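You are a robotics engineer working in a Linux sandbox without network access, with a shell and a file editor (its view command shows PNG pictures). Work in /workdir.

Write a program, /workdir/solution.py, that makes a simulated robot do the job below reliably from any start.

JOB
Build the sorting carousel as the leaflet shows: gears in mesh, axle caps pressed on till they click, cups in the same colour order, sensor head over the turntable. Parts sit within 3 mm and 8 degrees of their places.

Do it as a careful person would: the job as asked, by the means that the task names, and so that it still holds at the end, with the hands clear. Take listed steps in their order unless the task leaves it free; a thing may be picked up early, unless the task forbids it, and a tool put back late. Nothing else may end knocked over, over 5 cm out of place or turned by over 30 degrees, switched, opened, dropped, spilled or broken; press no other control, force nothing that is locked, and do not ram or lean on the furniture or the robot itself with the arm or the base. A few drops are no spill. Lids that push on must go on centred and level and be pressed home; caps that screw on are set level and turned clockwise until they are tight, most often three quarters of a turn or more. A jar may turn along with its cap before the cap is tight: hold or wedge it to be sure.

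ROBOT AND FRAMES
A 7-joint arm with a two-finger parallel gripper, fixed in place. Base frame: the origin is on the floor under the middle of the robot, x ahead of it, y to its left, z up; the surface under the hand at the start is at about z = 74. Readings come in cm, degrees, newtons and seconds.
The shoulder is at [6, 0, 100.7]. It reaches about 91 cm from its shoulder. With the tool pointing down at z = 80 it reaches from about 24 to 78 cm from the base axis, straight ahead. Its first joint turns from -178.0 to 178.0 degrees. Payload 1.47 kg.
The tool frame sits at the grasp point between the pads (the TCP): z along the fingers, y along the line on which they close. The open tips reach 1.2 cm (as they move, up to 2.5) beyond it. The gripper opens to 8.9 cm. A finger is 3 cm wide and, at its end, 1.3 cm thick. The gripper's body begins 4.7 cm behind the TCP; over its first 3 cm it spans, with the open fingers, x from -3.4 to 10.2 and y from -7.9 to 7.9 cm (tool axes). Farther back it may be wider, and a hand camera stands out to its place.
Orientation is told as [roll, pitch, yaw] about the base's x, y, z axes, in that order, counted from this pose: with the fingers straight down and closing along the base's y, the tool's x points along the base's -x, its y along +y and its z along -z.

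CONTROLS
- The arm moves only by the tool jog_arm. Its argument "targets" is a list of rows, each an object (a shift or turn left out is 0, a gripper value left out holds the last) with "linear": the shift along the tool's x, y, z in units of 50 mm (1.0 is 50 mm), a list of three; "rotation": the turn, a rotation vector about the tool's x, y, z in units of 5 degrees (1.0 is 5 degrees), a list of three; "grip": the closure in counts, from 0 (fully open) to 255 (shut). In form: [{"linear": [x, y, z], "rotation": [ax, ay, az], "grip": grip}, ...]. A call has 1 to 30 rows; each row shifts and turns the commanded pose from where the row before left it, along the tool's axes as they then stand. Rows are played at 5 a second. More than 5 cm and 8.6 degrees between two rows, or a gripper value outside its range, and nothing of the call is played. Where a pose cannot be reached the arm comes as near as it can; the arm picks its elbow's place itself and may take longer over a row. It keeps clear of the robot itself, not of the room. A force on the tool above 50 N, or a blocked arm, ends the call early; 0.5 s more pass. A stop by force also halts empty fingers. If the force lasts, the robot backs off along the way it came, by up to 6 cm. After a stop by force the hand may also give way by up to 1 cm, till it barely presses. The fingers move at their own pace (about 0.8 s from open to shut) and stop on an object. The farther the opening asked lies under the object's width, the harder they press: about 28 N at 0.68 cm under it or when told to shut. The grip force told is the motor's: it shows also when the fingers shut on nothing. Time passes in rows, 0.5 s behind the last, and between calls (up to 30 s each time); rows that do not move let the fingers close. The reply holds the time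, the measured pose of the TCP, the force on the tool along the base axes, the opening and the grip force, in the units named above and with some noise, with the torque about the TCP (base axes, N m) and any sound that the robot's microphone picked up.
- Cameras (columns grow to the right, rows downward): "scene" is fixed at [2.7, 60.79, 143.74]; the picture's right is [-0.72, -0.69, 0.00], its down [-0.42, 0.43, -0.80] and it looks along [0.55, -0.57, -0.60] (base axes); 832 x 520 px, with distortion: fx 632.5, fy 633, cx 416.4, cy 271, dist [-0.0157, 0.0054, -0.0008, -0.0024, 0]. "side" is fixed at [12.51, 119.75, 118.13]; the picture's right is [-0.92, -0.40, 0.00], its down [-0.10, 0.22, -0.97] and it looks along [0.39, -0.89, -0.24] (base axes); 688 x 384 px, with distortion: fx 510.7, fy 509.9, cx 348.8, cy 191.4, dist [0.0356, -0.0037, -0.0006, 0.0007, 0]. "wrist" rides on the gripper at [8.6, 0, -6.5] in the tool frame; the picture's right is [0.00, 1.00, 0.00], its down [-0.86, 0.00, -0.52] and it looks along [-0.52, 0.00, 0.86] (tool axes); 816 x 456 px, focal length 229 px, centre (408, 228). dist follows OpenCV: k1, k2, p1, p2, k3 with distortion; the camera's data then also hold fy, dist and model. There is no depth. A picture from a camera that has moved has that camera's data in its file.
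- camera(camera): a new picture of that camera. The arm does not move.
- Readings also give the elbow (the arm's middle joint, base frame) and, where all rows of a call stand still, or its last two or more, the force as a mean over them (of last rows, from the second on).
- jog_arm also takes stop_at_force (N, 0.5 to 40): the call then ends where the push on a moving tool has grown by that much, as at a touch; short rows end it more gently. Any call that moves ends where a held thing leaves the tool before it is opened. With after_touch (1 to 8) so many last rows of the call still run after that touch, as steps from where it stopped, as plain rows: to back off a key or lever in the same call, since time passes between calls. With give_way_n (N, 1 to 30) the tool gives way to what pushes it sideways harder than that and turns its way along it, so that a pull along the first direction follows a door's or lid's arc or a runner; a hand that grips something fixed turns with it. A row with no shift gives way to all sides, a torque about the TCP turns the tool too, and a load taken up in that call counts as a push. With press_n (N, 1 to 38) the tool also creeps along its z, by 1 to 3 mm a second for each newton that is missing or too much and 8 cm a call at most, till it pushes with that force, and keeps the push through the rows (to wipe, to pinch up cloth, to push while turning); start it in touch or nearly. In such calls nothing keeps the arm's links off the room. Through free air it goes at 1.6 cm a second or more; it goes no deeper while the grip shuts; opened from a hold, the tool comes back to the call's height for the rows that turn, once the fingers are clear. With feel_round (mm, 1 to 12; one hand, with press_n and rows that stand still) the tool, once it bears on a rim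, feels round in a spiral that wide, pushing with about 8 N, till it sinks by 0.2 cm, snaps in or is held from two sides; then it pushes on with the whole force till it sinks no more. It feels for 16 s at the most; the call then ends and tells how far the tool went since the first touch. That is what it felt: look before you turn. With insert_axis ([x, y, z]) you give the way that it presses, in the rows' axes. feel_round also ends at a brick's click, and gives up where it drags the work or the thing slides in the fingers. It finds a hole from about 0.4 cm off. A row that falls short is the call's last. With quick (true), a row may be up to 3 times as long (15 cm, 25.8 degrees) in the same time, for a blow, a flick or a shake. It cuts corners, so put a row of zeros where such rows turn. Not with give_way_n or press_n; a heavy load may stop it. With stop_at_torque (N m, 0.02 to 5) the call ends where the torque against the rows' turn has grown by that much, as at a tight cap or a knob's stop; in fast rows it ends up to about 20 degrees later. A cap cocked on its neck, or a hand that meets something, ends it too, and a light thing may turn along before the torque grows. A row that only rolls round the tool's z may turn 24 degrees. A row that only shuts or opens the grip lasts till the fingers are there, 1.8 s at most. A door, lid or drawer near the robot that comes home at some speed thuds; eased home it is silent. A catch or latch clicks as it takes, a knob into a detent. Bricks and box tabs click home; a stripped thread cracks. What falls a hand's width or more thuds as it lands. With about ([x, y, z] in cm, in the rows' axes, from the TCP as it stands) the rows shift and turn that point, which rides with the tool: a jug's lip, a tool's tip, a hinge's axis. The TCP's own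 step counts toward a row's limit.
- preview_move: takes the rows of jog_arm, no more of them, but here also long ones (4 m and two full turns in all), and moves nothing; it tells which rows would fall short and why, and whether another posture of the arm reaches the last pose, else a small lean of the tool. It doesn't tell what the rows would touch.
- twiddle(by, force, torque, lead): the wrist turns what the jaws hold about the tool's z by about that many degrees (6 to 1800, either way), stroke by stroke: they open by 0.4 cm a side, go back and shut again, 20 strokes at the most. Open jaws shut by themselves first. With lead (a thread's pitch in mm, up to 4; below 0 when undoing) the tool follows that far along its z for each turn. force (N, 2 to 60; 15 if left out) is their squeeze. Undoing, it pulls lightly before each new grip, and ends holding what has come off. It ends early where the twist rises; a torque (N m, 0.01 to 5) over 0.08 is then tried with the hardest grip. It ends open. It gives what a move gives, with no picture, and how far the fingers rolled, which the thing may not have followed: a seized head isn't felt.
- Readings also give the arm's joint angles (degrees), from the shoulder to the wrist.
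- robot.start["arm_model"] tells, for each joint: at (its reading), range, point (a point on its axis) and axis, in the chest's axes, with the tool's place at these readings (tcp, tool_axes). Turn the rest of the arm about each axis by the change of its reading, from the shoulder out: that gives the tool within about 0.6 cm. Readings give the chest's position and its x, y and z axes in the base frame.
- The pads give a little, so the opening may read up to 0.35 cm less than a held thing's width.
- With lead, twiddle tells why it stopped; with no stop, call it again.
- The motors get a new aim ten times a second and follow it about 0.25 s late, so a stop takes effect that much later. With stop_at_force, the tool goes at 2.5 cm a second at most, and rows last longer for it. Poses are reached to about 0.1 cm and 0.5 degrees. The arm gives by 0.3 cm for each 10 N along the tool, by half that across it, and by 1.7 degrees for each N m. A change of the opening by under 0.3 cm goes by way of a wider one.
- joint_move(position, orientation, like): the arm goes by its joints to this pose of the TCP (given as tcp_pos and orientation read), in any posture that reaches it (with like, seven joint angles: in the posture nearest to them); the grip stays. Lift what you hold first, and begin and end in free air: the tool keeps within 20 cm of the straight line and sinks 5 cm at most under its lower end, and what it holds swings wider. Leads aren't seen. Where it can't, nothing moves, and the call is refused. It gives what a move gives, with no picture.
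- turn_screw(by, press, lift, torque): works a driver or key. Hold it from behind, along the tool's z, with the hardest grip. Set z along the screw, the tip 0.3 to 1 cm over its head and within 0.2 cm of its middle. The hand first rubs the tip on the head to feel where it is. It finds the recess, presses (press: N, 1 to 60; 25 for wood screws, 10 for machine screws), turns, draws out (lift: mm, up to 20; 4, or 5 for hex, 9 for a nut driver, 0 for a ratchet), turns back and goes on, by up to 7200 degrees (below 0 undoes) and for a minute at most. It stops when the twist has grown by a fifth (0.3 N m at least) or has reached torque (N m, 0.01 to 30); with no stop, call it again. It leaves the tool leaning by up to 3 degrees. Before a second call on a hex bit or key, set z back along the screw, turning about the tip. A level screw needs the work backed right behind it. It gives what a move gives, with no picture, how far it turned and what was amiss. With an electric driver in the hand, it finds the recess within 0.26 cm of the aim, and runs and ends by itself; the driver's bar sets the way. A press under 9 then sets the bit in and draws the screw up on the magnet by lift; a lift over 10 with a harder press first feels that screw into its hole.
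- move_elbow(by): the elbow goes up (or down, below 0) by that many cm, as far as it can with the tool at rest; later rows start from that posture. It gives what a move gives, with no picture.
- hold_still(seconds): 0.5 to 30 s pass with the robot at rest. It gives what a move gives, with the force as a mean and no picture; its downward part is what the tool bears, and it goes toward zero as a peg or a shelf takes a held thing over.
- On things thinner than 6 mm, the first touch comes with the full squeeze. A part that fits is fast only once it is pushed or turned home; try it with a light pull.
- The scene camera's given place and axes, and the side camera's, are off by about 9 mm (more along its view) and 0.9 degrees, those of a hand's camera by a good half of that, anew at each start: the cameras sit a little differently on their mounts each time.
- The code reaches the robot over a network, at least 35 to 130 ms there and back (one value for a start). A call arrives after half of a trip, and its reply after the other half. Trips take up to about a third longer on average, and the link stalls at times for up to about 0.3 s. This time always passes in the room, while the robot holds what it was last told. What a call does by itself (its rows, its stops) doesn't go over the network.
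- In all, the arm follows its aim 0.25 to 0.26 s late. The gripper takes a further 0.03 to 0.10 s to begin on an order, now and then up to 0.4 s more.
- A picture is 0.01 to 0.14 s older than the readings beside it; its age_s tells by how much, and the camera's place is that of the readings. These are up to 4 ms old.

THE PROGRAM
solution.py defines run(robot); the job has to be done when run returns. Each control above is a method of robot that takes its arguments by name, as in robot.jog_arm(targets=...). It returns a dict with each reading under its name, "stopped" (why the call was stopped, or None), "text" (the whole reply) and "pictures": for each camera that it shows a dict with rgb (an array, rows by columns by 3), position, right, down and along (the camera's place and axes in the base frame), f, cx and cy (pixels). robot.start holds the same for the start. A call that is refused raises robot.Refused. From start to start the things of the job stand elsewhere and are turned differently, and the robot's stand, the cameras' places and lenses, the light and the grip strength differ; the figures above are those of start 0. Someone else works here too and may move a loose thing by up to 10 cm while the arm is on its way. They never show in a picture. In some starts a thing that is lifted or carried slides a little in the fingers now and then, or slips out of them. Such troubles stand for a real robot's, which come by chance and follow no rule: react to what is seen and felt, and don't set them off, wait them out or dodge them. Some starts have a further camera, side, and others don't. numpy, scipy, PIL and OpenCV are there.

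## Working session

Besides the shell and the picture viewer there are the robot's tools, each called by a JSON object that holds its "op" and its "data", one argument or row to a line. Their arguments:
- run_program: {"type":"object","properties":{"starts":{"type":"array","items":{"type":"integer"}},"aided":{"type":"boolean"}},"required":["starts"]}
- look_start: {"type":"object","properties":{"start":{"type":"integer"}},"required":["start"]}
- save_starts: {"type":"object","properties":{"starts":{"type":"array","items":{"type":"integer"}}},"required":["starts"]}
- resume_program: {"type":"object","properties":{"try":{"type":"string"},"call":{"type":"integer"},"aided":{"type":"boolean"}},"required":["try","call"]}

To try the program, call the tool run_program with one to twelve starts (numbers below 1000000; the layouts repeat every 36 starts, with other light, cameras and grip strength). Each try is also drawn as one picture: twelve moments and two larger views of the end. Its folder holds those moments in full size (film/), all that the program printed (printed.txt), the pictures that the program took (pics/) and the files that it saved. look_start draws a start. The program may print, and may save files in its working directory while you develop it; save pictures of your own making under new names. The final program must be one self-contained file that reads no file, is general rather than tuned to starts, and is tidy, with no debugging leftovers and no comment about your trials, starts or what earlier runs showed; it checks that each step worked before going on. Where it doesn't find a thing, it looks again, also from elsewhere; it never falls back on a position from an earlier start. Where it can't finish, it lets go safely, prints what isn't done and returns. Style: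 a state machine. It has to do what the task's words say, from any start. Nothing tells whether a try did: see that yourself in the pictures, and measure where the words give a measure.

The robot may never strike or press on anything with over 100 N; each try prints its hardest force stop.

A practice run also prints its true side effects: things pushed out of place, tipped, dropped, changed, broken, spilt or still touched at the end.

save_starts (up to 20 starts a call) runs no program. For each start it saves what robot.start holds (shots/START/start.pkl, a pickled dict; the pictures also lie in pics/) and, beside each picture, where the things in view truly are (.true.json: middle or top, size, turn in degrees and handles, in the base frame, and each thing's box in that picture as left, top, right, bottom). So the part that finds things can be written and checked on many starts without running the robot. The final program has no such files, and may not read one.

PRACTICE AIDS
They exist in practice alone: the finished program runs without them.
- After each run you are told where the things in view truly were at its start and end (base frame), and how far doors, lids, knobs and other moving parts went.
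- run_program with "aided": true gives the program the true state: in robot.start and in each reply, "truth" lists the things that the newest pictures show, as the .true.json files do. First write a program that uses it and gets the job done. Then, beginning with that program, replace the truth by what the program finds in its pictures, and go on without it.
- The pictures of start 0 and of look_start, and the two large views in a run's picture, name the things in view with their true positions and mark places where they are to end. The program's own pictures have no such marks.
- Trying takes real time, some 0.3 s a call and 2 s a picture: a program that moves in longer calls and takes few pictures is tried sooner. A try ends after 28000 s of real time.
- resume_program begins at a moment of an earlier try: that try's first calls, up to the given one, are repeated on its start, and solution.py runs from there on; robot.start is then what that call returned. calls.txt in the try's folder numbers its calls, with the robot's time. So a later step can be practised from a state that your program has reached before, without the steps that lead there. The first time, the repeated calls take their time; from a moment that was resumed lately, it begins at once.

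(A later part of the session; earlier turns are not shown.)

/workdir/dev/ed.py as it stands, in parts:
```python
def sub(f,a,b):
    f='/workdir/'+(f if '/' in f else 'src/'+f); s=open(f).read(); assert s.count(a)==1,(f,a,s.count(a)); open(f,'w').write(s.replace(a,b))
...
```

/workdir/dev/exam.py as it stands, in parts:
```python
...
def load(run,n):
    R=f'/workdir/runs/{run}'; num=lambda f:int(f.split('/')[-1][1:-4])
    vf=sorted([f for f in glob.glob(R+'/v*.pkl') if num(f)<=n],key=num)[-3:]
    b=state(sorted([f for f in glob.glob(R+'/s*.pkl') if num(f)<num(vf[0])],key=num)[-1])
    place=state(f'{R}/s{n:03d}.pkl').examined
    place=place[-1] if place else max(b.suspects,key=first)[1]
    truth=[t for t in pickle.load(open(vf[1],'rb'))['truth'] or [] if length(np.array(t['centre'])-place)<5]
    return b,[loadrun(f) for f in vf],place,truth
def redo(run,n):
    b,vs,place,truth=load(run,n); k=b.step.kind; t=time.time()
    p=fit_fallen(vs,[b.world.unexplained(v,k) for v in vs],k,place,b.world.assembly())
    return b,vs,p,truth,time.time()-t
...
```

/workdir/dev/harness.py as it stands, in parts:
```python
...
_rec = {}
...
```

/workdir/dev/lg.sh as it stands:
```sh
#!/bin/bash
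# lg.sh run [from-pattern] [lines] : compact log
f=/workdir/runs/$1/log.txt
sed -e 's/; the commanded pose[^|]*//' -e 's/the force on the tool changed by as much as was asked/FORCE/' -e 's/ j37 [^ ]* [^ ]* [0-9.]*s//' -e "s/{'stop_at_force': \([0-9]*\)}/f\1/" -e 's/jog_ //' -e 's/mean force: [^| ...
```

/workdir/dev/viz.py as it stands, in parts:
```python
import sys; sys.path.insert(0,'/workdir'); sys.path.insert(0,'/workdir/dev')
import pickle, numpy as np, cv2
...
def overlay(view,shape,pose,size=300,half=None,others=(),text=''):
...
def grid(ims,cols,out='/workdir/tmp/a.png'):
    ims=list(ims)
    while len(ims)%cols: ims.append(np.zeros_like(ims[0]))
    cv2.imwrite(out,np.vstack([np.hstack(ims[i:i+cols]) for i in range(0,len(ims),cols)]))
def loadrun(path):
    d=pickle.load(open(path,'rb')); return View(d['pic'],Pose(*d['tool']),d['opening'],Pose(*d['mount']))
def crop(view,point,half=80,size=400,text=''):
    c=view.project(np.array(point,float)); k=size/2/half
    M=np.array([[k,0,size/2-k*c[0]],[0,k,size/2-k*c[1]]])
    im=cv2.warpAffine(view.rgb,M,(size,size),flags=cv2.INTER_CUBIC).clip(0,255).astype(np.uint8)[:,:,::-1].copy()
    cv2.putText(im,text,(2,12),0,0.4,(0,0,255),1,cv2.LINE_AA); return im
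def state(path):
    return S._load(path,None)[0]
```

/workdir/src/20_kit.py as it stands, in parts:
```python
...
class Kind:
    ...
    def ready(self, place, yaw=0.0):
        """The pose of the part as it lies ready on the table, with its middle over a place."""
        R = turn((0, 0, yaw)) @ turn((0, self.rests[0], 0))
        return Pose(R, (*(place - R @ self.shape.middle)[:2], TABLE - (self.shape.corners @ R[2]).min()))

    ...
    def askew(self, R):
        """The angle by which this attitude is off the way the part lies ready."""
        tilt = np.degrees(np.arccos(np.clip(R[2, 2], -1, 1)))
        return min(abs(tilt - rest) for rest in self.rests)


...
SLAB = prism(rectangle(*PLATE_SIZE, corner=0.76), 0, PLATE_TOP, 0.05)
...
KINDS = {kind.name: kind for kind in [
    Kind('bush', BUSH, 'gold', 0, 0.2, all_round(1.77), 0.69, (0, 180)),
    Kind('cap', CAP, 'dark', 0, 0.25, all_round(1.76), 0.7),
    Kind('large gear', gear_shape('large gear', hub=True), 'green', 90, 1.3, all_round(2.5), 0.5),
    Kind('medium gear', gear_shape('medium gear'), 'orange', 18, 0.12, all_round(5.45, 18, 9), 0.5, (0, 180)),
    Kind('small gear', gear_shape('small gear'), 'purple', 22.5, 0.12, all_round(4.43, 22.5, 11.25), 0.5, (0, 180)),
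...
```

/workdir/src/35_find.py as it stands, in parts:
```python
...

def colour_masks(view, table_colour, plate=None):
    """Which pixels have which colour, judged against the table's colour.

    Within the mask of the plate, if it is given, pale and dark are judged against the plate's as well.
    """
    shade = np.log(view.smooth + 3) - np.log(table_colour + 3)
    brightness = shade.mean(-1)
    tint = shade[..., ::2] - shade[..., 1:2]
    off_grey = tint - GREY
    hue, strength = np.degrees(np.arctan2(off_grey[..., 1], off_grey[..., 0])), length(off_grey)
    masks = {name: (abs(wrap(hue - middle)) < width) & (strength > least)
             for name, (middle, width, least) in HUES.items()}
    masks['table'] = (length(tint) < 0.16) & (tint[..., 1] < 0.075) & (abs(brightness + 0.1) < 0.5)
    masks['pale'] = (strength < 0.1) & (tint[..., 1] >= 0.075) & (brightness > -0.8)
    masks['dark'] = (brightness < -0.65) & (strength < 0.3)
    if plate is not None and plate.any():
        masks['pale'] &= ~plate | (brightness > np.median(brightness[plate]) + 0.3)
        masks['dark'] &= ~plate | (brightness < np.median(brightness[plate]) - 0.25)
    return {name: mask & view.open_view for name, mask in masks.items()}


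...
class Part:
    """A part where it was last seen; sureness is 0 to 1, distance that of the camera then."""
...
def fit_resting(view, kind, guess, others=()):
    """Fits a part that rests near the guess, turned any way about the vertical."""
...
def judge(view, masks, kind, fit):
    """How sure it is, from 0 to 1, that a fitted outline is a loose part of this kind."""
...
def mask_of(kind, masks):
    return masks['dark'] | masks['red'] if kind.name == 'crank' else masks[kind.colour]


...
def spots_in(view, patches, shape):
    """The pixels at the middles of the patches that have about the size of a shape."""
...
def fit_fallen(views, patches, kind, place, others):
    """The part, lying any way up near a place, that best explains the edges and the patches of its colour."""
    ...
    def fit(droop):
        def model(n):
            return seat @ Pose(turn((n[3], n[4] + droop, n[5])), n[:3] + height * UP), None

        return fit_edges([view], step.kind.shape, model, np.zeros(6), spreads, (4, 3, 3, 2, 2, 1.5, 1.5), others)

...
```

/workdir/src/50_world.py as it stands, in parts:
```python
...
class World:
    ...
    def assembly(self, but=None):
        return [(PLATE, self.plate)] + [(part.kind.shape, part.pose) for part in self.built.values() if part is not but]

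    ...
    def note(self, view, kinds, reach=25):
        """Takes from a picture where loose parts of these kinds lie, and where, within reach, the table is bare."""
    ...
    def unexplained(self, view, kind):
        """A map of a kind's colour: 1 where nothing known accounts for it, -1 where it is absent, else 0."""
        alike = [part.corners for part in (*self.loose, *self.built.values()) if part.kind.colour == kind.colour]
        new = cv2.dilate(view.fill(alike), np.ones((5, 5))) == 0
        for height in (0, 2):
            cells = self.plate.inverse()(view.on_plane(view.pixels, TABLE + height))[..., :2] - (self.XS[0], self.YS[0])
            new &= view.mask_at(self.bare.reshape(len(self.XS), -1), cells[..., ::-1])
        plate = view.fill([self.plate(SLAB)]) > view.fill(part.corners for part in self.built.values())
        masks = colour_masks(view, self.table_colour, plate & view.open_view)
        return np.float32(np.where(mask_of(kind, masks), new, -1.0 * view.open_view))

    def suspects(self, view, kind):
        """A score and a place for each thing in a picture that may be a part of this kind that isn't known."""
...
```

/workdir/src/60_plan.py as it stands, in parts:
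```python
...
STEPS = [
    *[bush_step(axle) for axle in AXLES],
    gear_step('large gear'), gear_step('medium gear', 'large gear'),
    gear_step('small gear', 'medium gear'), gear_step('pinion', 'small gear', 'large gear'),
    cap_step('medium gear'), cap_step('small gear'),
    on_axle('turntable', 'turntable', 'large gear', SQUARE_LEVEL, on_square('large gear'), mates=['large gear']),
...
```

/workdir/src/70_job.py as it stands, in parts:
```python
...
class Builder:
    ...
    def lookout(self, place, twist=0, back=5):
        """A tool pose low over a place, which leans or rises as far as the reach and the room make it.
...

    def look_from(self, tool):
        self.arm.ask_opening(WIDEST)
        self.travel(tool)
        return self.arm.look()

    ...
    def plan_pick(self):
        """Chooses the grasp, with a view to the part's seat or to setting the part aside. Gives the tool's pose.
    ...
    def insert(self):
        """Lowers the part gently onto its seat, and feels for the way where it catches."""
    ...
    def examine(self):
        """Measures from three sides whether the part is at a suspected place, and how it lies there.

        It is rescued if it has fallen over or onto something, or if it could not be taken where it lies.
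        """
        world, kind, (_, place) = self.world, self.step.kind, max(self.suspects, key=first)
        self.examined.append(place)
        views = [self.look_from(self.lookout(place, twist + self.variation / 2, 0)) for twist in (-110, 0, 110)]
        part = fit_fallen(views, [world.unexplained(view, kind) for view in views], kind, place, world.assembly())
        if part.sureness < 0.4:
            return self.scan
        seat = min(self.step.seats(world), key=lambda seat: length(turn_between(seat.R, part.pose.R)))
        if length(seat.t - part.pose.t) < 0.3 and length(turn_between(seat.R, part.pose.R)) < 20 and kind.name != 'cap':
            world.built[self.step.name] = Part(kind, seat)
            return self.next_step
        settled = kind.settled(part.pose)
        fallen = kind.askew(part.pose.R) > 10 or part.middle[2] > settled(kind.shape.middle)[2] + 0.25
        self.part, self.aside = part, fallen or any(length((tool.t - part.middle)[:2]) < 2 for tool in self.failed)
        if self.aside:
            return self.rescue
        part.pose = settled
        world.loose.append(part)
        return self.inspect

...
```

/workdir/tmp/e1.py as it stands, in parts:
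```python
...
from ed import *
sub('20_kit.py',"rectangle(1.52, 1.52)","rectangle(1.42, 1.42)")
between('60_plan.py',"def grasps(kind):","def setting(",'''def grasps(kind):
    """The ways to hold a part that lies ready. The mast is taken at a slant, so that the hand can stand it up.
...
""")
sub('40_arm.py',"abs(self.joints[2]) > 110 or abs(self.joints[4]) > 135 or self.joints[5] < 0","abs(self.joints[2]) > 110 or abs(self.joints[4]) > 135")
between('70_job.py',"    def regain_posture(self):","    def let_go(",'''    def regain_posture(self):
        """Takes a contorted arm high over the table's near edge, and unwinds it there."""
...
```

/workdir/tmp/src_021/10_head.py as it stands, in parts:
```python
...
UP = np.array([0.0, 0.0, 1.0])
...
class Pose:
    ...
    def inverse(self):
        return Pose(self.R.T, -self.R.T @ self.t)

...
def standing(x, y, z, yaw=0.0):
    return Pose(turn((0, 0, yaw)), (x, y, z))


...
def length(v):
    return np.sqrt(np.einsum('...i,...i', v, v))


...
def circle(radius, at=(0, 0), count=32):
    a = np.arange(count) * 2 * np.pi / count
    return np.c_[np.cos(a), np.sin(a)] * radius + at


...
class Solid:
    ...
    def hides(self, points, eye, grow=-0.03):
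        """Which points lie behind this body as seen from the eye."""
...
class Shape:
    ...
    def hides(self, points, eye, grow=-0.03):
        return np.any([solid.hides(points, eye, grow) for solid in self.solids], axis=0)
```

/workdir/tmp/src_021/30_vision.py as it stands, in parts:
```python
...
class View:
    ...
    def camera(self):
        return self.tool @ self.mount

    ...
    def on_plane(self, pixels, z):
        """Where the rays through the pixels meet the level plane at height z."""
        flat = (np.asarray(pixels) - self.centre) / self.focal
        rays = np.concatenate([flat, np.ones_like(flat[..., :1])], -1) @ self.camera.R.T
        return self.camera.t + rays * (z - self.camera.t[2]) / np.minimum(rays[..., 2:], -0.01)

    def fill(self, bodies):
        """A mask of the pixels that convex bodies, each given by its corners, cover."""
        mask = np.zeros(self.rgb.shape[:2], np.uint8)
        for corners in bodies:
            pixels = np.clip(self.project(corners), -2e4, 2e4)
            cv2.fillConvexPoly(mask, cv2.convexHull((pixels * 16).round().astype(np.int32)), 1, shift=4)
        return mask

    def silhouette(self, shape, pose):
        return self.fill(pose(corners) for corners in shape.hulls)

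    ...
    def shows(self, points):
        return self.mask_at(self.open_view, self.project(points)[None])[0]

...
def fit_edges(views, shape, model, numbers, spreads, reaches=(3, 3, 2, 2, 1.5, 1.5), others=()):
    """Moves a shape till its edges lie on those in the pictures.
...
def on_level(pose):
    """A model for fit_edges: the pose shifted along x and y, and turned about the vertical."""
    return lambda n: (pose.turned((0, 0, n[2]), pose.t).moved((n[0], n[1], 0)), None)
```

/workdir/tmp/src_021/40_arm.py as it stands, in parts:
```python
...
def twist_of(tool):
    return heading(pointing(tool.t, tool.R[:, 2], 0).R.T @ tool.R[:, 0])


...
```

```bash
cd /workdir; dev/sum.sh 023_start23 023_start9 | grep -E '^==|!!|E#|FEEL|A[^ ]+ A|C#.* C#|\[([^ ]+ ){4}|heard|ASIDE' | sed 's/!!the /!!/g' | cut -c1-520; grep -h -E "^(DROP|examine)" runs/023_start23/log.txt | cut -c1-110 | head -14;  grep -h "^survey" runs/023_start23/log.txt | grep -o "cap [^;]*;" | tr '\n' ' '; grep -h "^approach .cap" runs/023_start23/log.txt | cut -c1-100
```

```text
== 023_start23
calibrate [None] ->11 cpu 2.2 match 0.96 [ 0.52 0.09 -0.09 0.45 0.38 0.08 -0.46 0.24 -0.79] plate [ 61.02 -10.41 74. ] -90.09
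turntable: I0.86 A0.75/c0.14/l0 C#180 c0.00 / !!dropped!! E#191 0.84/a0/z0.00 I0.88 A0.74/c0.14/l0 C#200 c0.00 0.67/0.67 g0.00 K#206 [0.81 0.79 0.14]
crank: I0.75 A0.83/c0.72/l0 C#214 c0.58 / !!dropped!! E#227 0.78/a0/z0.00 I0.72 A0.79/c2.04/l0 A0.77/c1.83/l0 C#238 c0.79 0.70/0.76 FEEL g-0.01 K#247 [0.75 0.79 0.49]
cap large: A0.90/c1.28/l10 C#253 c0.55 / !!dropped!! E#268 0.00/a1/z3.52 E#288 0.06/a115/z4.76 E#295 0.00/a104/z1.08 E#302 0.00/a104/z2.35 E#309 0.00/a5/z6.20 E#316 0.00/a112/z9.15 A0.92/c1.27/l10 C#325 c0.57 0.95/0.93 g0.08 s-0.02 K#334 [0.79 0.29 0.46]
SKIP cap for the pinion: E#354 0.00/a51/z2.72 E#361 0.03/a110/z1.04 E#368 0.00/a4/z3.89 E#375 0.03/a133/z4.07 E#384 0.00/a13/z1.97 E#391 0.05/a115/z4.24 !!part is not to be found!! E#414 0.00/a104/z0.96 E#421 0.02/a118/z4.48 E#428 0.05/a147/z4.60 E#435 0.00/a1/z0.46 E#442 0.16/a46/z1.05 E#449 0.00/a4/z3.91 !!part is not to be found!! E#471 0.03/a60/z1.78 E#478 0.00/a4/z5.11 E#485 0.00/a4/z3.53 E#492 0.00/a3/z4.05 E#499 0.03/a89/z0.66 E#506 0.04/a85/z4.37 !!part is not to be found!! E#528 0.00/a89/z-0.12 E#535 0.02/
== 023_start9
calibrate [None] ->11 cpu 2.6 match 0.96 [ 1.48 0.07 -0.08 0.05 -0.06 0.42 -0.07 0.56 0.73] plate [60.98 -5.43 74. ] -90.08
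bush medium: A0.92/c0.94/l0 A0.91/c0.94/l0 C#48 c0.72 0.82/0.84 g0.27 K#56 [0.89 0.52 0.54]
bush small: A0.27/c2.33/l0 !!part is not clear to see!! A0.90/c0.94/l0 C#84 c0.88 0.85/0.91 g0.11 K#94 [0.8 0.46 0.45]
turntable: I0.84 A0.86/c0.70/l10 C#229 c0.00 / !!dropped!! E#240 0.85/a17/z-0.05 R1.11/l-7>10/a0 <put_down252> E#260 0.87/a0/z0.00 I0.81 A0.82/c0.14/l0 C#273 c0.00 0.71/0.71 g0.02 K#282 [0.86 0.83 0.17]
crank: I0.74 A0.89/c0.73/l0 C#291 c0.63 / !!dropped!! E#302 0.85/a0/z0.00 I0.85 A0.83/c0.73/l0 C#312 c0.40 0.83/0.83 g-0.02 K#319 [0.63 0.69 0.35]
cap large: A0.96/c1.26/l10 C#327 c0.51 / !!dropped!! E#338 1.00/a0/z0.00 A1.00/c1.25/l10 C#345 c0.71 0.97/0.98 g0.10 s0.00 K#355 [0.99 0.99 0.25]
cap pinion: A1.00/c0.86/l0 C#361 c0.97 / !!dropped!! E#372 0.96/a179/z-0.02 R8.91/l-12>58/a110 <put_down383> E#391 0.65/a106/z-0.05 R5.22/l58>-18/a30 <put_down403> E#411 0.97/a179/z-0.01 R8.85/l-13>58/a110 <put_down422> E#430 0.93/a91/z0.08 R4.09/l-7>58/a26 <put_down442> E#450 0.99/a0/z0.00 A0.95/c0.86/l0 C#458 c0.37 0.97/0.97 g0.10 s0.00 K#467 [0.19 0.11 0.23]
yellow cup: I0.67 A0.89/c0.94/l0 C#527 c0.82 / !!dropped!! E#540 0.94/a179/zcup] R7.30/l-35>58/a86 <put_down553> E#561 0.87/a89/zcup] R3.34/l-5>58/a26 #568 pop <put_down572> E#580 0.98/a0/zcup] I0.68 A0.97/c0.91/l0 C#593 c0.44 0.73/0.76 g-0.04 K#600 [0.86 0.86 0.28]
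mast: A0.76/c0.31/l35 C#608 c0.00 / !!dropped!! E#619 0.03/a0/z-0.22 E#627 0.00/a90/z-3.95 E#640 0.99/a0/z0.00 A0.65/c0.45/l35 C#648 c0.00 / g0.02 K#656 [0.97 0.96 0.9]
sensor head: A0.91/c0.12/l0 C#663 c0.00 / !!dropped!! E#674 0.87/a90/z-0.03 R2.61/l-18>58/a14 <put_down685> E#693 0.87/a0/z0.00 A0.92/c0.12/l0 C#700 c0.00 0.78/0.83 g0.03 K#707 [0.97 0.99 0.55]
blue cup: <finish709> K#716 [0.37 0.43 0.44 0.22 0.22 0.21 0.22 0.2 0.18 0.16 0.1 0.07]
blue cup: !!part is not to be seen on its seat!! E#726 0.87/a90/z5.83 R5.88/l18>-26/a46 <put_down737> E#745 0.82/a0/z0.00 I0.64 A0.95/c3.46/l0 C#755 c2.37 0.86/0.85 FEEL FEEL FEEL g0.73 !!part does not go home!! <put_down770> E#778 0.80/a0/z0.00 I0.65 A0.89/c3.46/l0 C#787 c2.07 0.82/0.84 FEEL FEEL FEEL g0.62 !!part does not go home!! <put_down802> E#810 0.82/a0/z0.00 I0.67 A0.92/c3.19/l0 C#820 c2.43 0.82/0.82 g-0.02 K#828 [0.57 0.74 0.56]
DROP turntable [-15.43   4.4   14.37]
examine [turntable] ->191 cpu 33.6 sure 0.84 at [-21.11   6.49   1.5 ] askew 0 low 0.00
DROP crank [15.66 -9.49 13.17]
examine [crank] ->227 cpu 47.6 sure 0.78 at [15.21 -9.96  1.79] askew 0 low 0.00
DROP cap for the large gear [-4.13 -0.89 13.52]
examine [cap for the large gear] ->268 cpu 16.2 sure 0.00 at [-8.38 -5.17  4.33] askew 1 low 3.52
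examine [cap for the large gear] ->288 cpu 16.7 sure 0.06 at [3.48 3.47 5.79] askew 115 low 4.76
examine [cap for the large gear] ->295 cpu 18.6 sure 0.00 at [-11.34  -2.28   2.06] askew 104 low 1.08
examine [cap for the large gear] ->302 cpu 19.4 sure 0.00 at [4.13 3.66 3.34] askew 104 low 2.35
examine [cap for the large gear] ->309 cpu 15.8 sure 0.00 at [-1.3   0.13  7.06] askew 5 low 6.20
examine [cap for the large gear] ->316 cpu 19.6 sure 0.00 at [ 1.07 -4.23 10.17] askew 112 low 9.15
examine [cap for the pinion] ->354 cpu 18.3 sure 0.00 at [-9.51  3.82  3.9 ] askew 51 low 2.72
examine [cap for the pinion] ->361 cpu 22.1 sure 0.03 at [-12.08  -2.34   2.05] askew 110 low 1.04
examine [cap for the pinion] ->368 cpu 16.7 sure 0.00 at [-10.79   2.09   4.74] askew 4 low 3.89
cap [ 50.1 -32.8] 1.00; cap [50.4 -0.8] 1.00; cap [44.3 11.7] 1.00; approach [cap for the medium gear] ->140 cpu 5.6 [50.43 -0.77 74.79] yaw -0.0 sure 0.98 cost 1.46 le
approach [cap for the small gear] ->156 cpu 6.3 [ 50.16 -32.77  74.79] yaw -0.0 sure 1.00 cost 1.50 
approach [cap for the large gear] ->249 cpu 5.5 [44.25 11.74 74.79] yaw 0.0 sure 0.90 cost 1.28 lean
approach [cap for the large gear] ->318 cpu 5.1 [ 56.15 -48.08  74.79] yaw 0.0 sure 0.92 cost 1.27 l
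```

```bash
cd /workdir && ls runs/023_start23/film | tail -3; python - <<'E'
import cv2,glob
f=sorted(glob.glob('/workdir/runs/023_start23/pics/*scene.png'))[-1]; im=cv2.imread(f); print(f,im.shape)
cv2.imwrite('/workdir/tmp/a.png',cv2.resize(im,None,fx=1.5,fy=1.5))
E
```

```text
09_2687s.png
10_3329s.png
11_3793s.png
/workdir/runs/023_start23/pics/879_scene.png (520, 832, 3)
```

View /workdir/tmp/a.png

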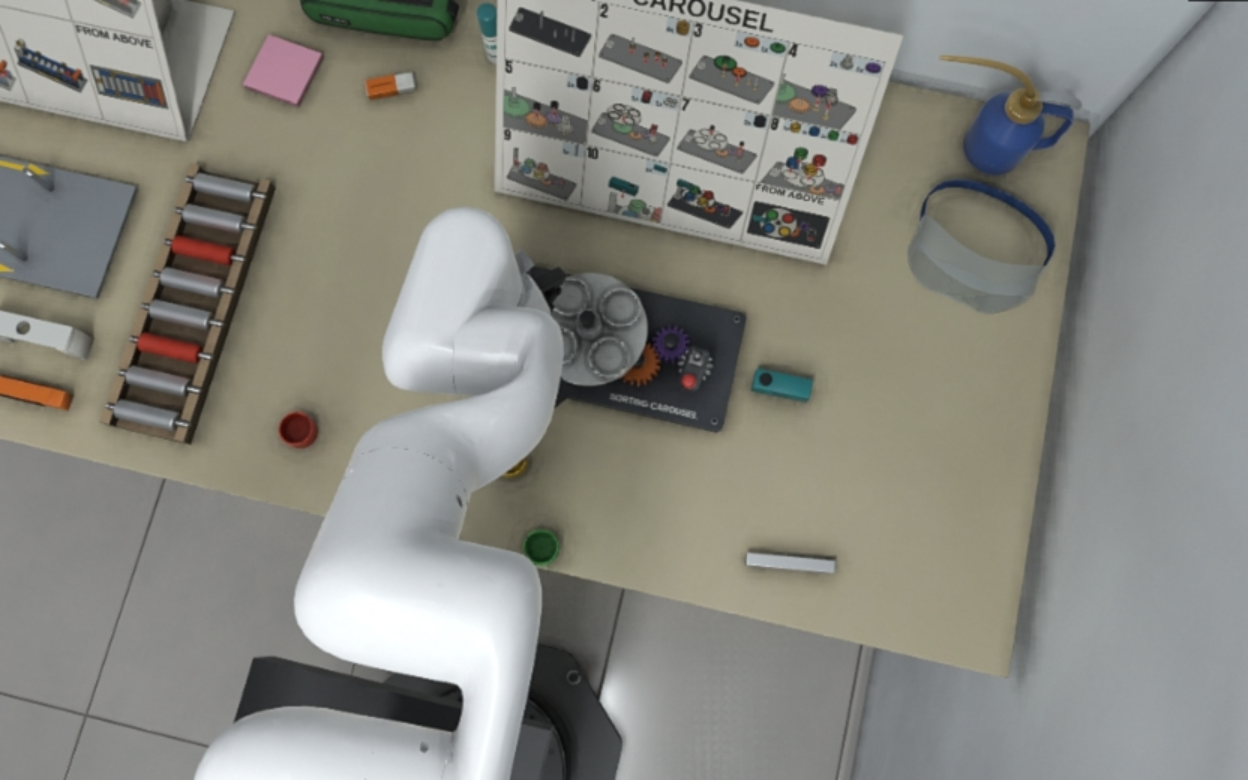

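```bash
cd /workdir && dev/lg.sh 023_start23 "DROP cap" 40 130 | grep -v '^#' | head -20; python - <<'E'
import sys,glob; sys.path.insert(0,'/workdir/dev')
from viz import *
R='/workdir/runs/023_start23/'
fs=[f for f in sorted(glob.glob(R+'v*.pkl')) if 255<int(f[-7:-4])<283]
print([f[-7:-4] for f in fs])
ims=[]
for f in fs[:2]+fs[-7:-1]:
    im=loadrun(f).rgb.astype(np.uint8)[:,:,::-1].copy(); cv2.putText(im,f[-7:-4],(5,20),0,.7,(0,0,255),2); ims.append(im)
grid(ims,2)
E
```

```text
DROP cap for the large gear [-4.13 -0.89 13.52]
carry [cap for the large gear] ->253 cpu 0.4 cost 0.55 drop 0 twist -82
TROUBLE dropped
recover [cap for the large gear] ->256 cpu 0.0 
search [cap for the large gear] ->256 cpu 0.3 
scan [cap for the large gear] ->258 cpu 21.5 0.59[56.2 0.7 78. ] 0.59[ 64. -15.2 75. ] 0.55[63.2 2.2 76. ] 0.54[67.8 -1.3 76.5]
scan [cap for the large gear] ->260 cpu 6.5 0.59[56.2 0.7 78. ] 0.59[ 64. -15.2 75. ] 0.55[63.2 2.2 76. ] 0.54[67.8 -1.3 76.5]
scan [cap for the large gear] ->262 cpu 13.1 0.72[54.5 -2.9 76.5] 0.59[56.2 0.7 78. ] 0.59[ 64. -15.2 75. ] 0.57[ 53.3 -12. 79.5]
scan [cap for the large gear] ->262 cpu 0.0 0.72[54.5 -2.9 76.5] 0.59[56.2 0.7 78. ] 0.59[ 64. -15.2 75. ] 0.57[ 53.3 -12. 79.5]
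examine [cap for the large gear] ->268 cpu 16.2 sure 0.00 at [-8.38 -5.17 4.33] askew 1 low 3.52
scan [cap for the large gear] ->270 cpu 6.4 0.59[56.2 0.7 78. ] 0.59[ 64. -15.2 75. ] 0.57[ 53.3 -12. 79.5] 0.57[ 52.3 -18.3 82.1]
scan [cap for the large gear] ->272 cpu 13.9 0.59[56.2 0.7 78. ] 0.59[ 64. -15.2 75. ] 0.59[56.2 -0.4 77.5] 0.57[ 53.3 -12. 79.5]
scan [cap for the large gear] ->274 cpu 10.5 0.59[ 62.1 -14.4 79.4] 0.59[56.2 0.7 78. ] 0.59[ 64. -15.2 75. ] 0.59[56.2 -0.4 77.5]
scan [cap for the large gear] ->276 cpu 3.9 0.59[ 62.1 -14.4 79.4] 0.59[56.2 0.7 78. ] 0.59[ 64. -15.2 75. ] 0.59[56.2 -0.4 77.5]
scan [cap for the large gear] ->281 cpu 2.9 0.59[ 62.1 -14.4 79.4] 0.59[56.2 0.7 78. ] 0.59[ 64. -15.2 75. ] 0.59[56.2 -0.4 77.5]
scan [cap for the large gear] ->281 cpu 0.0 0.59[ 62.1 -14.4 79.4] 0.59[56.2 0.7 78. ] 0.59[ 64. -15.2 75. ] 0.59[56.2 -0.4 77.5]
examine [cap for the large gear] ->288 cpu 16.7 sure 0.06 at [3.48 3.47 5.79] askew 115 low 4.76
scan [cap for the large gear] ->288 cpu 0.0 0.59[56.2 0.7 78. ] 0.59[ 64. -15.2 75. ] 0.59[56.2 -0.4 77.5] 0.58[ 55.2 -10.3 76.1]
['258', '260', '262', '264', '266', '268', '270', '272', '274', '276', '281']
```

View /workdir/tmp/a.png

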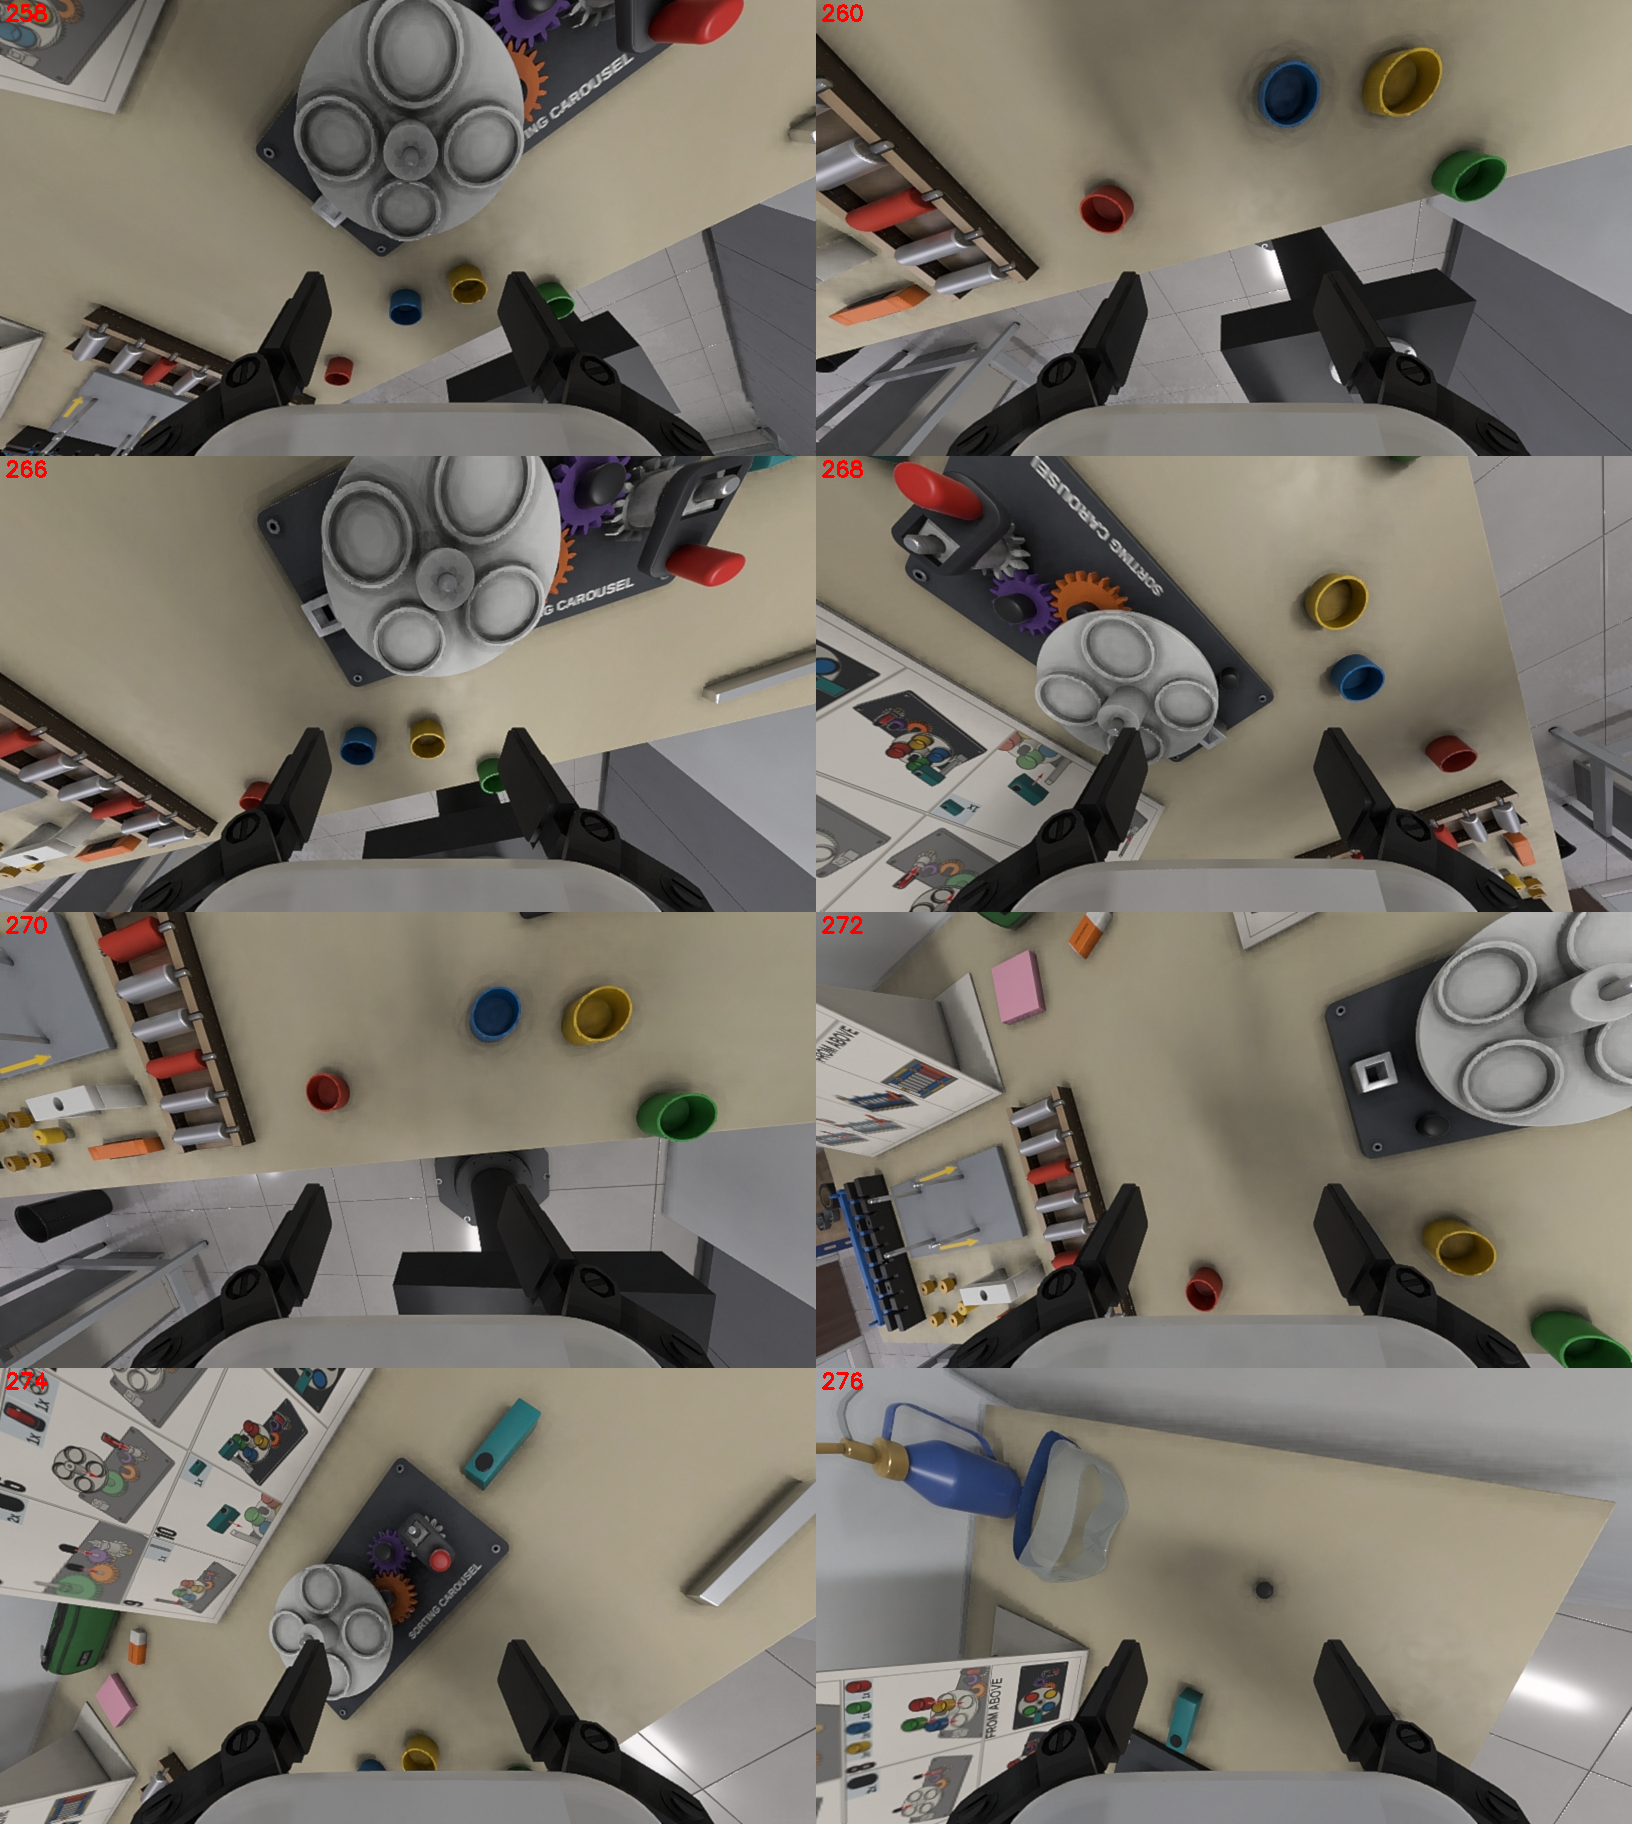

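```bash
cd /workdir && cat > tmp/t5.py <<'E'
import sys,glob; sys.path.insert(0,'/workdir/dev')
from viz import *
R='/workdir/runs/023_start23/'
W=state(R+'s256.pkl').world; k=KINDS['cap']
v=loadrun(R+'v272.pkl'); at=v.on_plane(np.array([1433-816,1125-912.]),75.9); print(at,W.plate.inverse()(at))
pose=standing(*at[:2],75); fit=fit_edges([v,loadrun(R+'v268.pkl')],k.shape,on_level(pose),np.zeros(3),(.5,.5,.01),(6,5,4,3,2,1.5),W.assembly()); print(fit.match,W.plate.inverse()(fit.pose.t)); pose=fit.pose; mid=pose(k.shape.middle)
np.save('tmp/cap_at.npy',pose.t)
ims=[];n=0
for f in sorted(glob.glob(R+'v*.pkl')):
    if int(f[-7:-4])<256: continue
    v=loadrun(f)
    if not v.shows(mid[None])[0] or any(s.hides(p.inverse()(mid[None]),p.inverse()(v.camera.t))[0] for s,p in W.assembly()) : continue
    n+=1
    if n%3 or len(ims)>=24: continue
    sh=np.log(v.smooth+3); ins=cv2.erode(v.silhouette(k.shape,pose),np.ones((3,3)))>0
    pl=(v.fill([W.plate(SLAB)])>v.fill([p.corners for p in W.built.values()]+[pose(k.shape.corners)]))&v.open_view
    near=pl&(cv2.dilate(ins.view(np.uint8),np.ones((21,21)))>0)
    br=sh.mean(-1); ti=sh[...,2]-sh[...,0]
    print(f[-7:-4],ins.sum(),'bright cap/near/plate',np.round([np.median(br[m]) for m in (ins,near,pl)],2),'blue',np.round([np.median(ti[m]) for m in (ins,near,pl)],3),'sd',ti[pl].std().round(3))
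    o=v.rgb; v.rgb=o*2.2; ims.append(crop(v,mid,50,200,f[-7:-4]))
    v.rgb=np.repeat((128+600*(cv2.GaussianBlur(ti,(0,0),1)-np.median(ti[pl])))[...,None],3,2); ims.append(crop(v,mid,50,200))
    v.rgb=o; u=W.unexplained(v,k); v.rgb=np.repeat((127*(u+1))[...,None],3,2); ims.append(crop(v,mid,50,200))
grid(ims,6)
E
python tmp/t5.py
```

```text
[55.458 -1.517 75.9  ] [-8.882 -5.575  1.9  ]
0.40441176470588236 [-8.886 -5.612  1.   ]
268 328 bright cap/near/plate [3.47 3.78 3.98] blue [0.013 0.101 0.084] sd 0.064
295 373 bright cap/near/plate [3.28 3.39 3.9 ] blue [0.015 0.097 0.086] sd 0.06
312 698 bright cap/near/plate [3.72 3.85 3.9 ] blue [0.018 0.08  0.079] sd 0.052
334 338 bright cap/near/plate [4.06 4.41 4.09] blue [0.016 0.04  0.061] sd 0.05
344 230 bright cap/near/plate [4.05 3.69 4.14] blue [-0.006  0.076  0.076] sd 0.067
357 313 bright cap/near/plate [3.32 3.35 3.7 ] blue [0.026 0.105 0.075] sd 0.064
364 342 bright cap/near/plate [3.36 3.49 3.7 ] blue [0.02  0.093 0.076] sd 0.071
373 363 bright cap/near/plate [3.32 3.46 3.76] blue [0.023 0.087 0.08 ] sd 0.04
```

View /workdir/tmp/a.png

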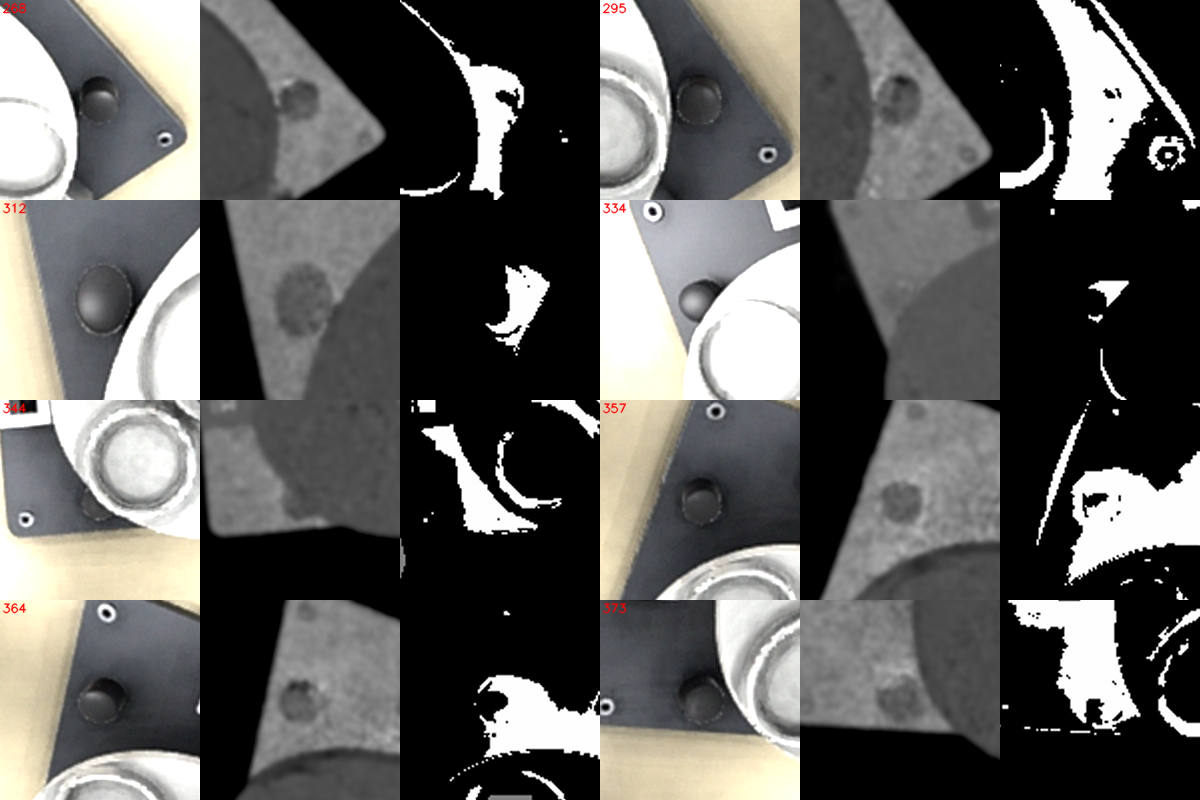

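```bash
cd /workdir && python - <<'E'
import sys; sys.path.insert(0,'dev')
from ed import *
K,F,A,W,P,J='20_kit.py','35_find.py','40_arm.py','50_world.py','60_plan.py','70_job.py'
sub(F,'''        masks['dark'] &= ~plate | (brightness < np.median(brightness[plate]) - 0.25)
''','''        black = (blueness(view, plate) < 0.5) & (brightness < np.median(brightness[plate]) + 0.3)
        masks['dark'] = np.where(plate, black, masks['dark'])
''')
sub(F,'''def colour_masks(''','''def blueness(view, plate):
    """For each pixel 1 if it has the bluish tint of the plate, whose mask is given, and 0 for the black of a part."""
    blue = cv2.GaussianBlur(np.log((view.smooth[..., 2] + 3) / (view.smooth[..., 0] + 3)), (0, 0), 1)
    return np.clip(1 + (blue - np.median(blue[plate])) / 0.07, 0, 1)


def colour_masks(''')
sub(W,'''        plate = view.fill([self.plate(SLAB)]) > view.fill(part.corners for part in self.built.values())
        masks = colour_masks(view, self.table_colour, plate & view.open_view)
        return np.float32(np.where(mask_of(kind, masks), new, -1.0 * view.open_view))
''','''        masks = colour_masks(view, self.table_colour, self.plate_in(view))
        return np.float32(np.where(mask_of(kind, masks), new, -1.0 * view.open_view))

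    def plate_in(self, view):
        """The pixels at which nothing known covers the plate."""
        covered = view.fill(part.corners for part in self.built.values())
        return (view.fill([self.plate(SLAB)]) > covered) & view.open_view

    def measure(self, views, kind, place):
        """The part that lies near a place. For a dark one the plate is brightened, so that its edges show there."""
        patches = [self.unexplained(view, kind) for view in views]
        for view in views if kind.colour == 'dark' else ():
            plate = self.plate_in(view)
            if plate.any():
                view.smooth[plate] += 25 * blueness(view, plate)[plate, None]
        return fit_fallen(views, patches, kind, place, self.assembly())

    def hides(self, place, eye):
        """Whether the assembly hides a place from the eye."""
        return any(shape.hides(pose.inverse()([place]), pose.inverse()(eye), 0.3)[0] for shape, pose in self.assembly())
''')
sub(J,'''        views = [self.look_from(self.lookout(place, twist + self.variation / 2, 0)) for twist in (-110, 0, 110)]
        part = fit_fallen(views, [world.unexplained(view, kind) for view in views], kind, place, world.assembly())''',
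'''        part = world.measure([self.look_from(tool) for tool in self.three_sides(place)], kind, place)''')
sub(J,'''    def look_from(self, tool):''','''    def three_sides(self, place):
        """Three lookouts over a place, as far apart as a clear view allows."""
        tools = [self.lookout(place, twist + self.variation / 2, 0) for twist in np.linspace(-110, 110, 9)]
        clear = [tool for tool in tools if not self.world.hides(place, (tool @ self.arm.mount).t)]
        tools = clear if len(clear) >= 3 else tools
        return tools[0], tools[len(tools) // 2], tools[-1]

    def look_from(self, tool):''')
sub('dev/exam.py',"p=fit_fallen(vs,[b.world.unexplained(v,k) for v in vs],k,place,b.world.assembly())","p=b.world.measure(vs,k,place)")
E
dev/build.sh '{}'; cat > tmp/t6.py <<'E'
import sys,glob,time; sys.path.insert(0,'/workdir/dev')
from viz import *
R='/workdir/runs/023_start23/'
b=state(R+'s336.pkl') if glob.glob(R+'s336.pkl') else state(R+'s334.pkl'); W=b.world; k=KINDS['cap']
mid=np.load('tmp/cap_at.npy')+.79*UP
if sys.argv[1]=='a':
  for f in sorted(glob.glob(R+'v*.pkl')):
    if not 334<int(f[-7:-4])<350 and not 392<int(f[-7:-4])<409: continue
    v=loadrun(f); t=time.time(); s=W.suspects(v,k)
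    print(f[-7:-4],'vis',v.shows(mid[None])[0] and not W.hides(mid,v.camera.t),' '.join(f'{a:.2f}{W.plate.inverse()(p).round(0)}' for a,p in sorted(s,key=first,reverse=True)[:4]),f'{time.time()-t:.0f}s')
else:
  print([(round(twist_of(t)),t.t.round(0)) for t in b.three_sides(mid)])
  ims=[]
  for ns in ((268,295,312),(357,364,373),(272,344,373)):
    vs=[loadrun(R+f'v{n}.pkl') for n in ns]; p=W.measure(vs,k,mid+(1,1,.6))
    print(ns,round(p.sureness,2),p.middle-mid,round(k.askew(p.pose.R)))
    for v in vs: v.rgb=v.smooth*2; ims.append(overlay(v,k.shape,p.pose,200,half=30))
  grid(ims,6)
  b.part,b.aside,b.failed=Part(k,standing(*mid[:2],75)),True,[]; b.step=STEPS[13]
  t=b.plan_pick(); print([r[0] for r,a in S._rec['picking']],np.degrees(np.arccos(-t.R[2,2])),twist_of(t))
E
(python tmp/t6.py a > tmp/o1 2>&1 & python tmp/t6.py b > tmp/o2 2>&1; wait); cat tmp/o1 tmp/o2 | cut -c1-200
```

```text
336 vis False  34s
338 vis True 0.88[-9. -6.  2.] 9s
340 vis True 0.77[-9. -6.  2.] 0.59[-51. -11.   2.] 12s
342 vis False  11s
344 vis False  19s
346 vis False 0.54[22.  2.  2.] 12s
348 vis True  18s
395 vis False  21s
397 vis True 0.84[-8. -6.  2.] 14s
399 vis False  7s
401 vis True 0.77[-8. -6.  1.] 0.56[-51.   2.   1.] 0.54[-49.   2.   2.] 16s
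403 vis False  16s
405 vis False  3s
407 vis False  1s
[(-110, array([55., -2., 88.])), (-55, array([55., -2., 88.])), (110, array([55., -2., 88.]))]
(268, 295, 312) 0.88 [ 0.087  0.034 -0.175] 11
(357, 364, 373) 0.6 [-0.013 -0.255 -0.2  ] 42
(272, 344, 373) 0.57 [-0.085 -0.091 -0.197] 18
[np.float64(3.77846825674897)] 0.0 -135.98817560909026
```

View /workdir/tmp/a.png

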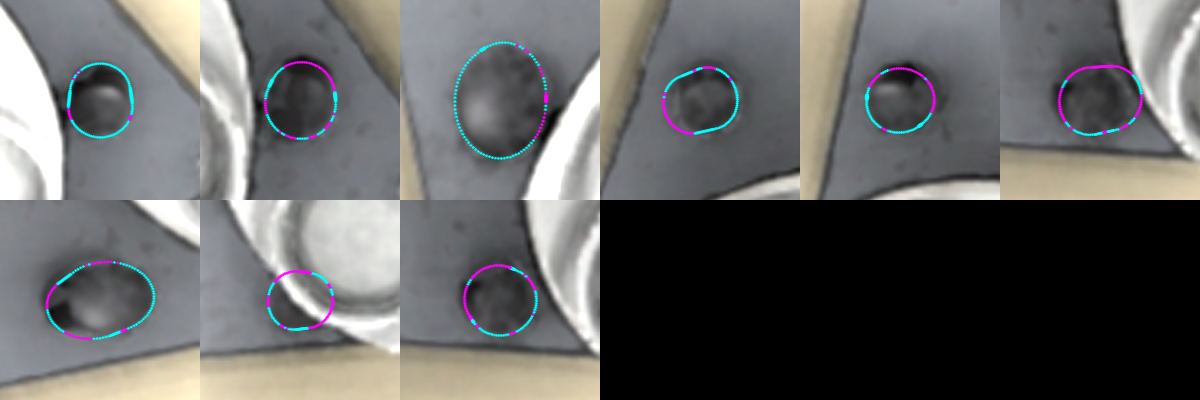

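```bash
cd /workdir && cat > tmp/t6.py <<'E'
import sys,glob,time; sys.path.insert(0,'/workdir/dev')
from viz import *
R='/workdir/runs/023_start23/'
b=state(R+'s334.pkl'); W=b.world; k=KINDS['cap']
ims=[]
for n in (336,348):
    v=loadrun(R+f'v{n}.pkl'); u=W.unexplained(v,k); sp=spots_in(v,u,k.shape); print(len(sp))
    im=(v.rgb*0.6+np.where(u[...,None]>0,(100,100,0),0)).astype(np.uint8)[:,:,::-1].copy()
    for p in sp: cv2.circle(im,tuple(p.astype(int)),4,(0,0,255),1)
    ims.append(im)
grid(ims,2)
W=state(R+'s011.pkl').world; at=np.array([56.15,-48.08,74.79])
for f in sorted(glob.glob(R+'v*.pkl'))[5:11]:
    v=loadrun(f); m=W.note(v,list(KINDS.values()),np.inf)
    fit=fit_resting(v,k,k.ready(at)); print(f[-7:-4],v.shows(at[None]),round(fit.match,2),fit.count,round(judge(v,m,k,fit),2),[(p.kind.name,round(p.sureness,2)) for p in W.loose if length(p.middle-at)<4])
E
python tmp/t6.py
```

```text
31
26
013 [False] 0.0 0 0.0 []
015 [False] 0.0 0 0.0 []
017 [False] 0.0 0 0.0 []
019 [ True] 1.0 138 1.0 [('cap', 1.0)]
021 [ True] 1.0 136 1.0 [('cap', 1.0)]
023 [ True] 1.0 136 1.0 [('cap', 1.0)]
```

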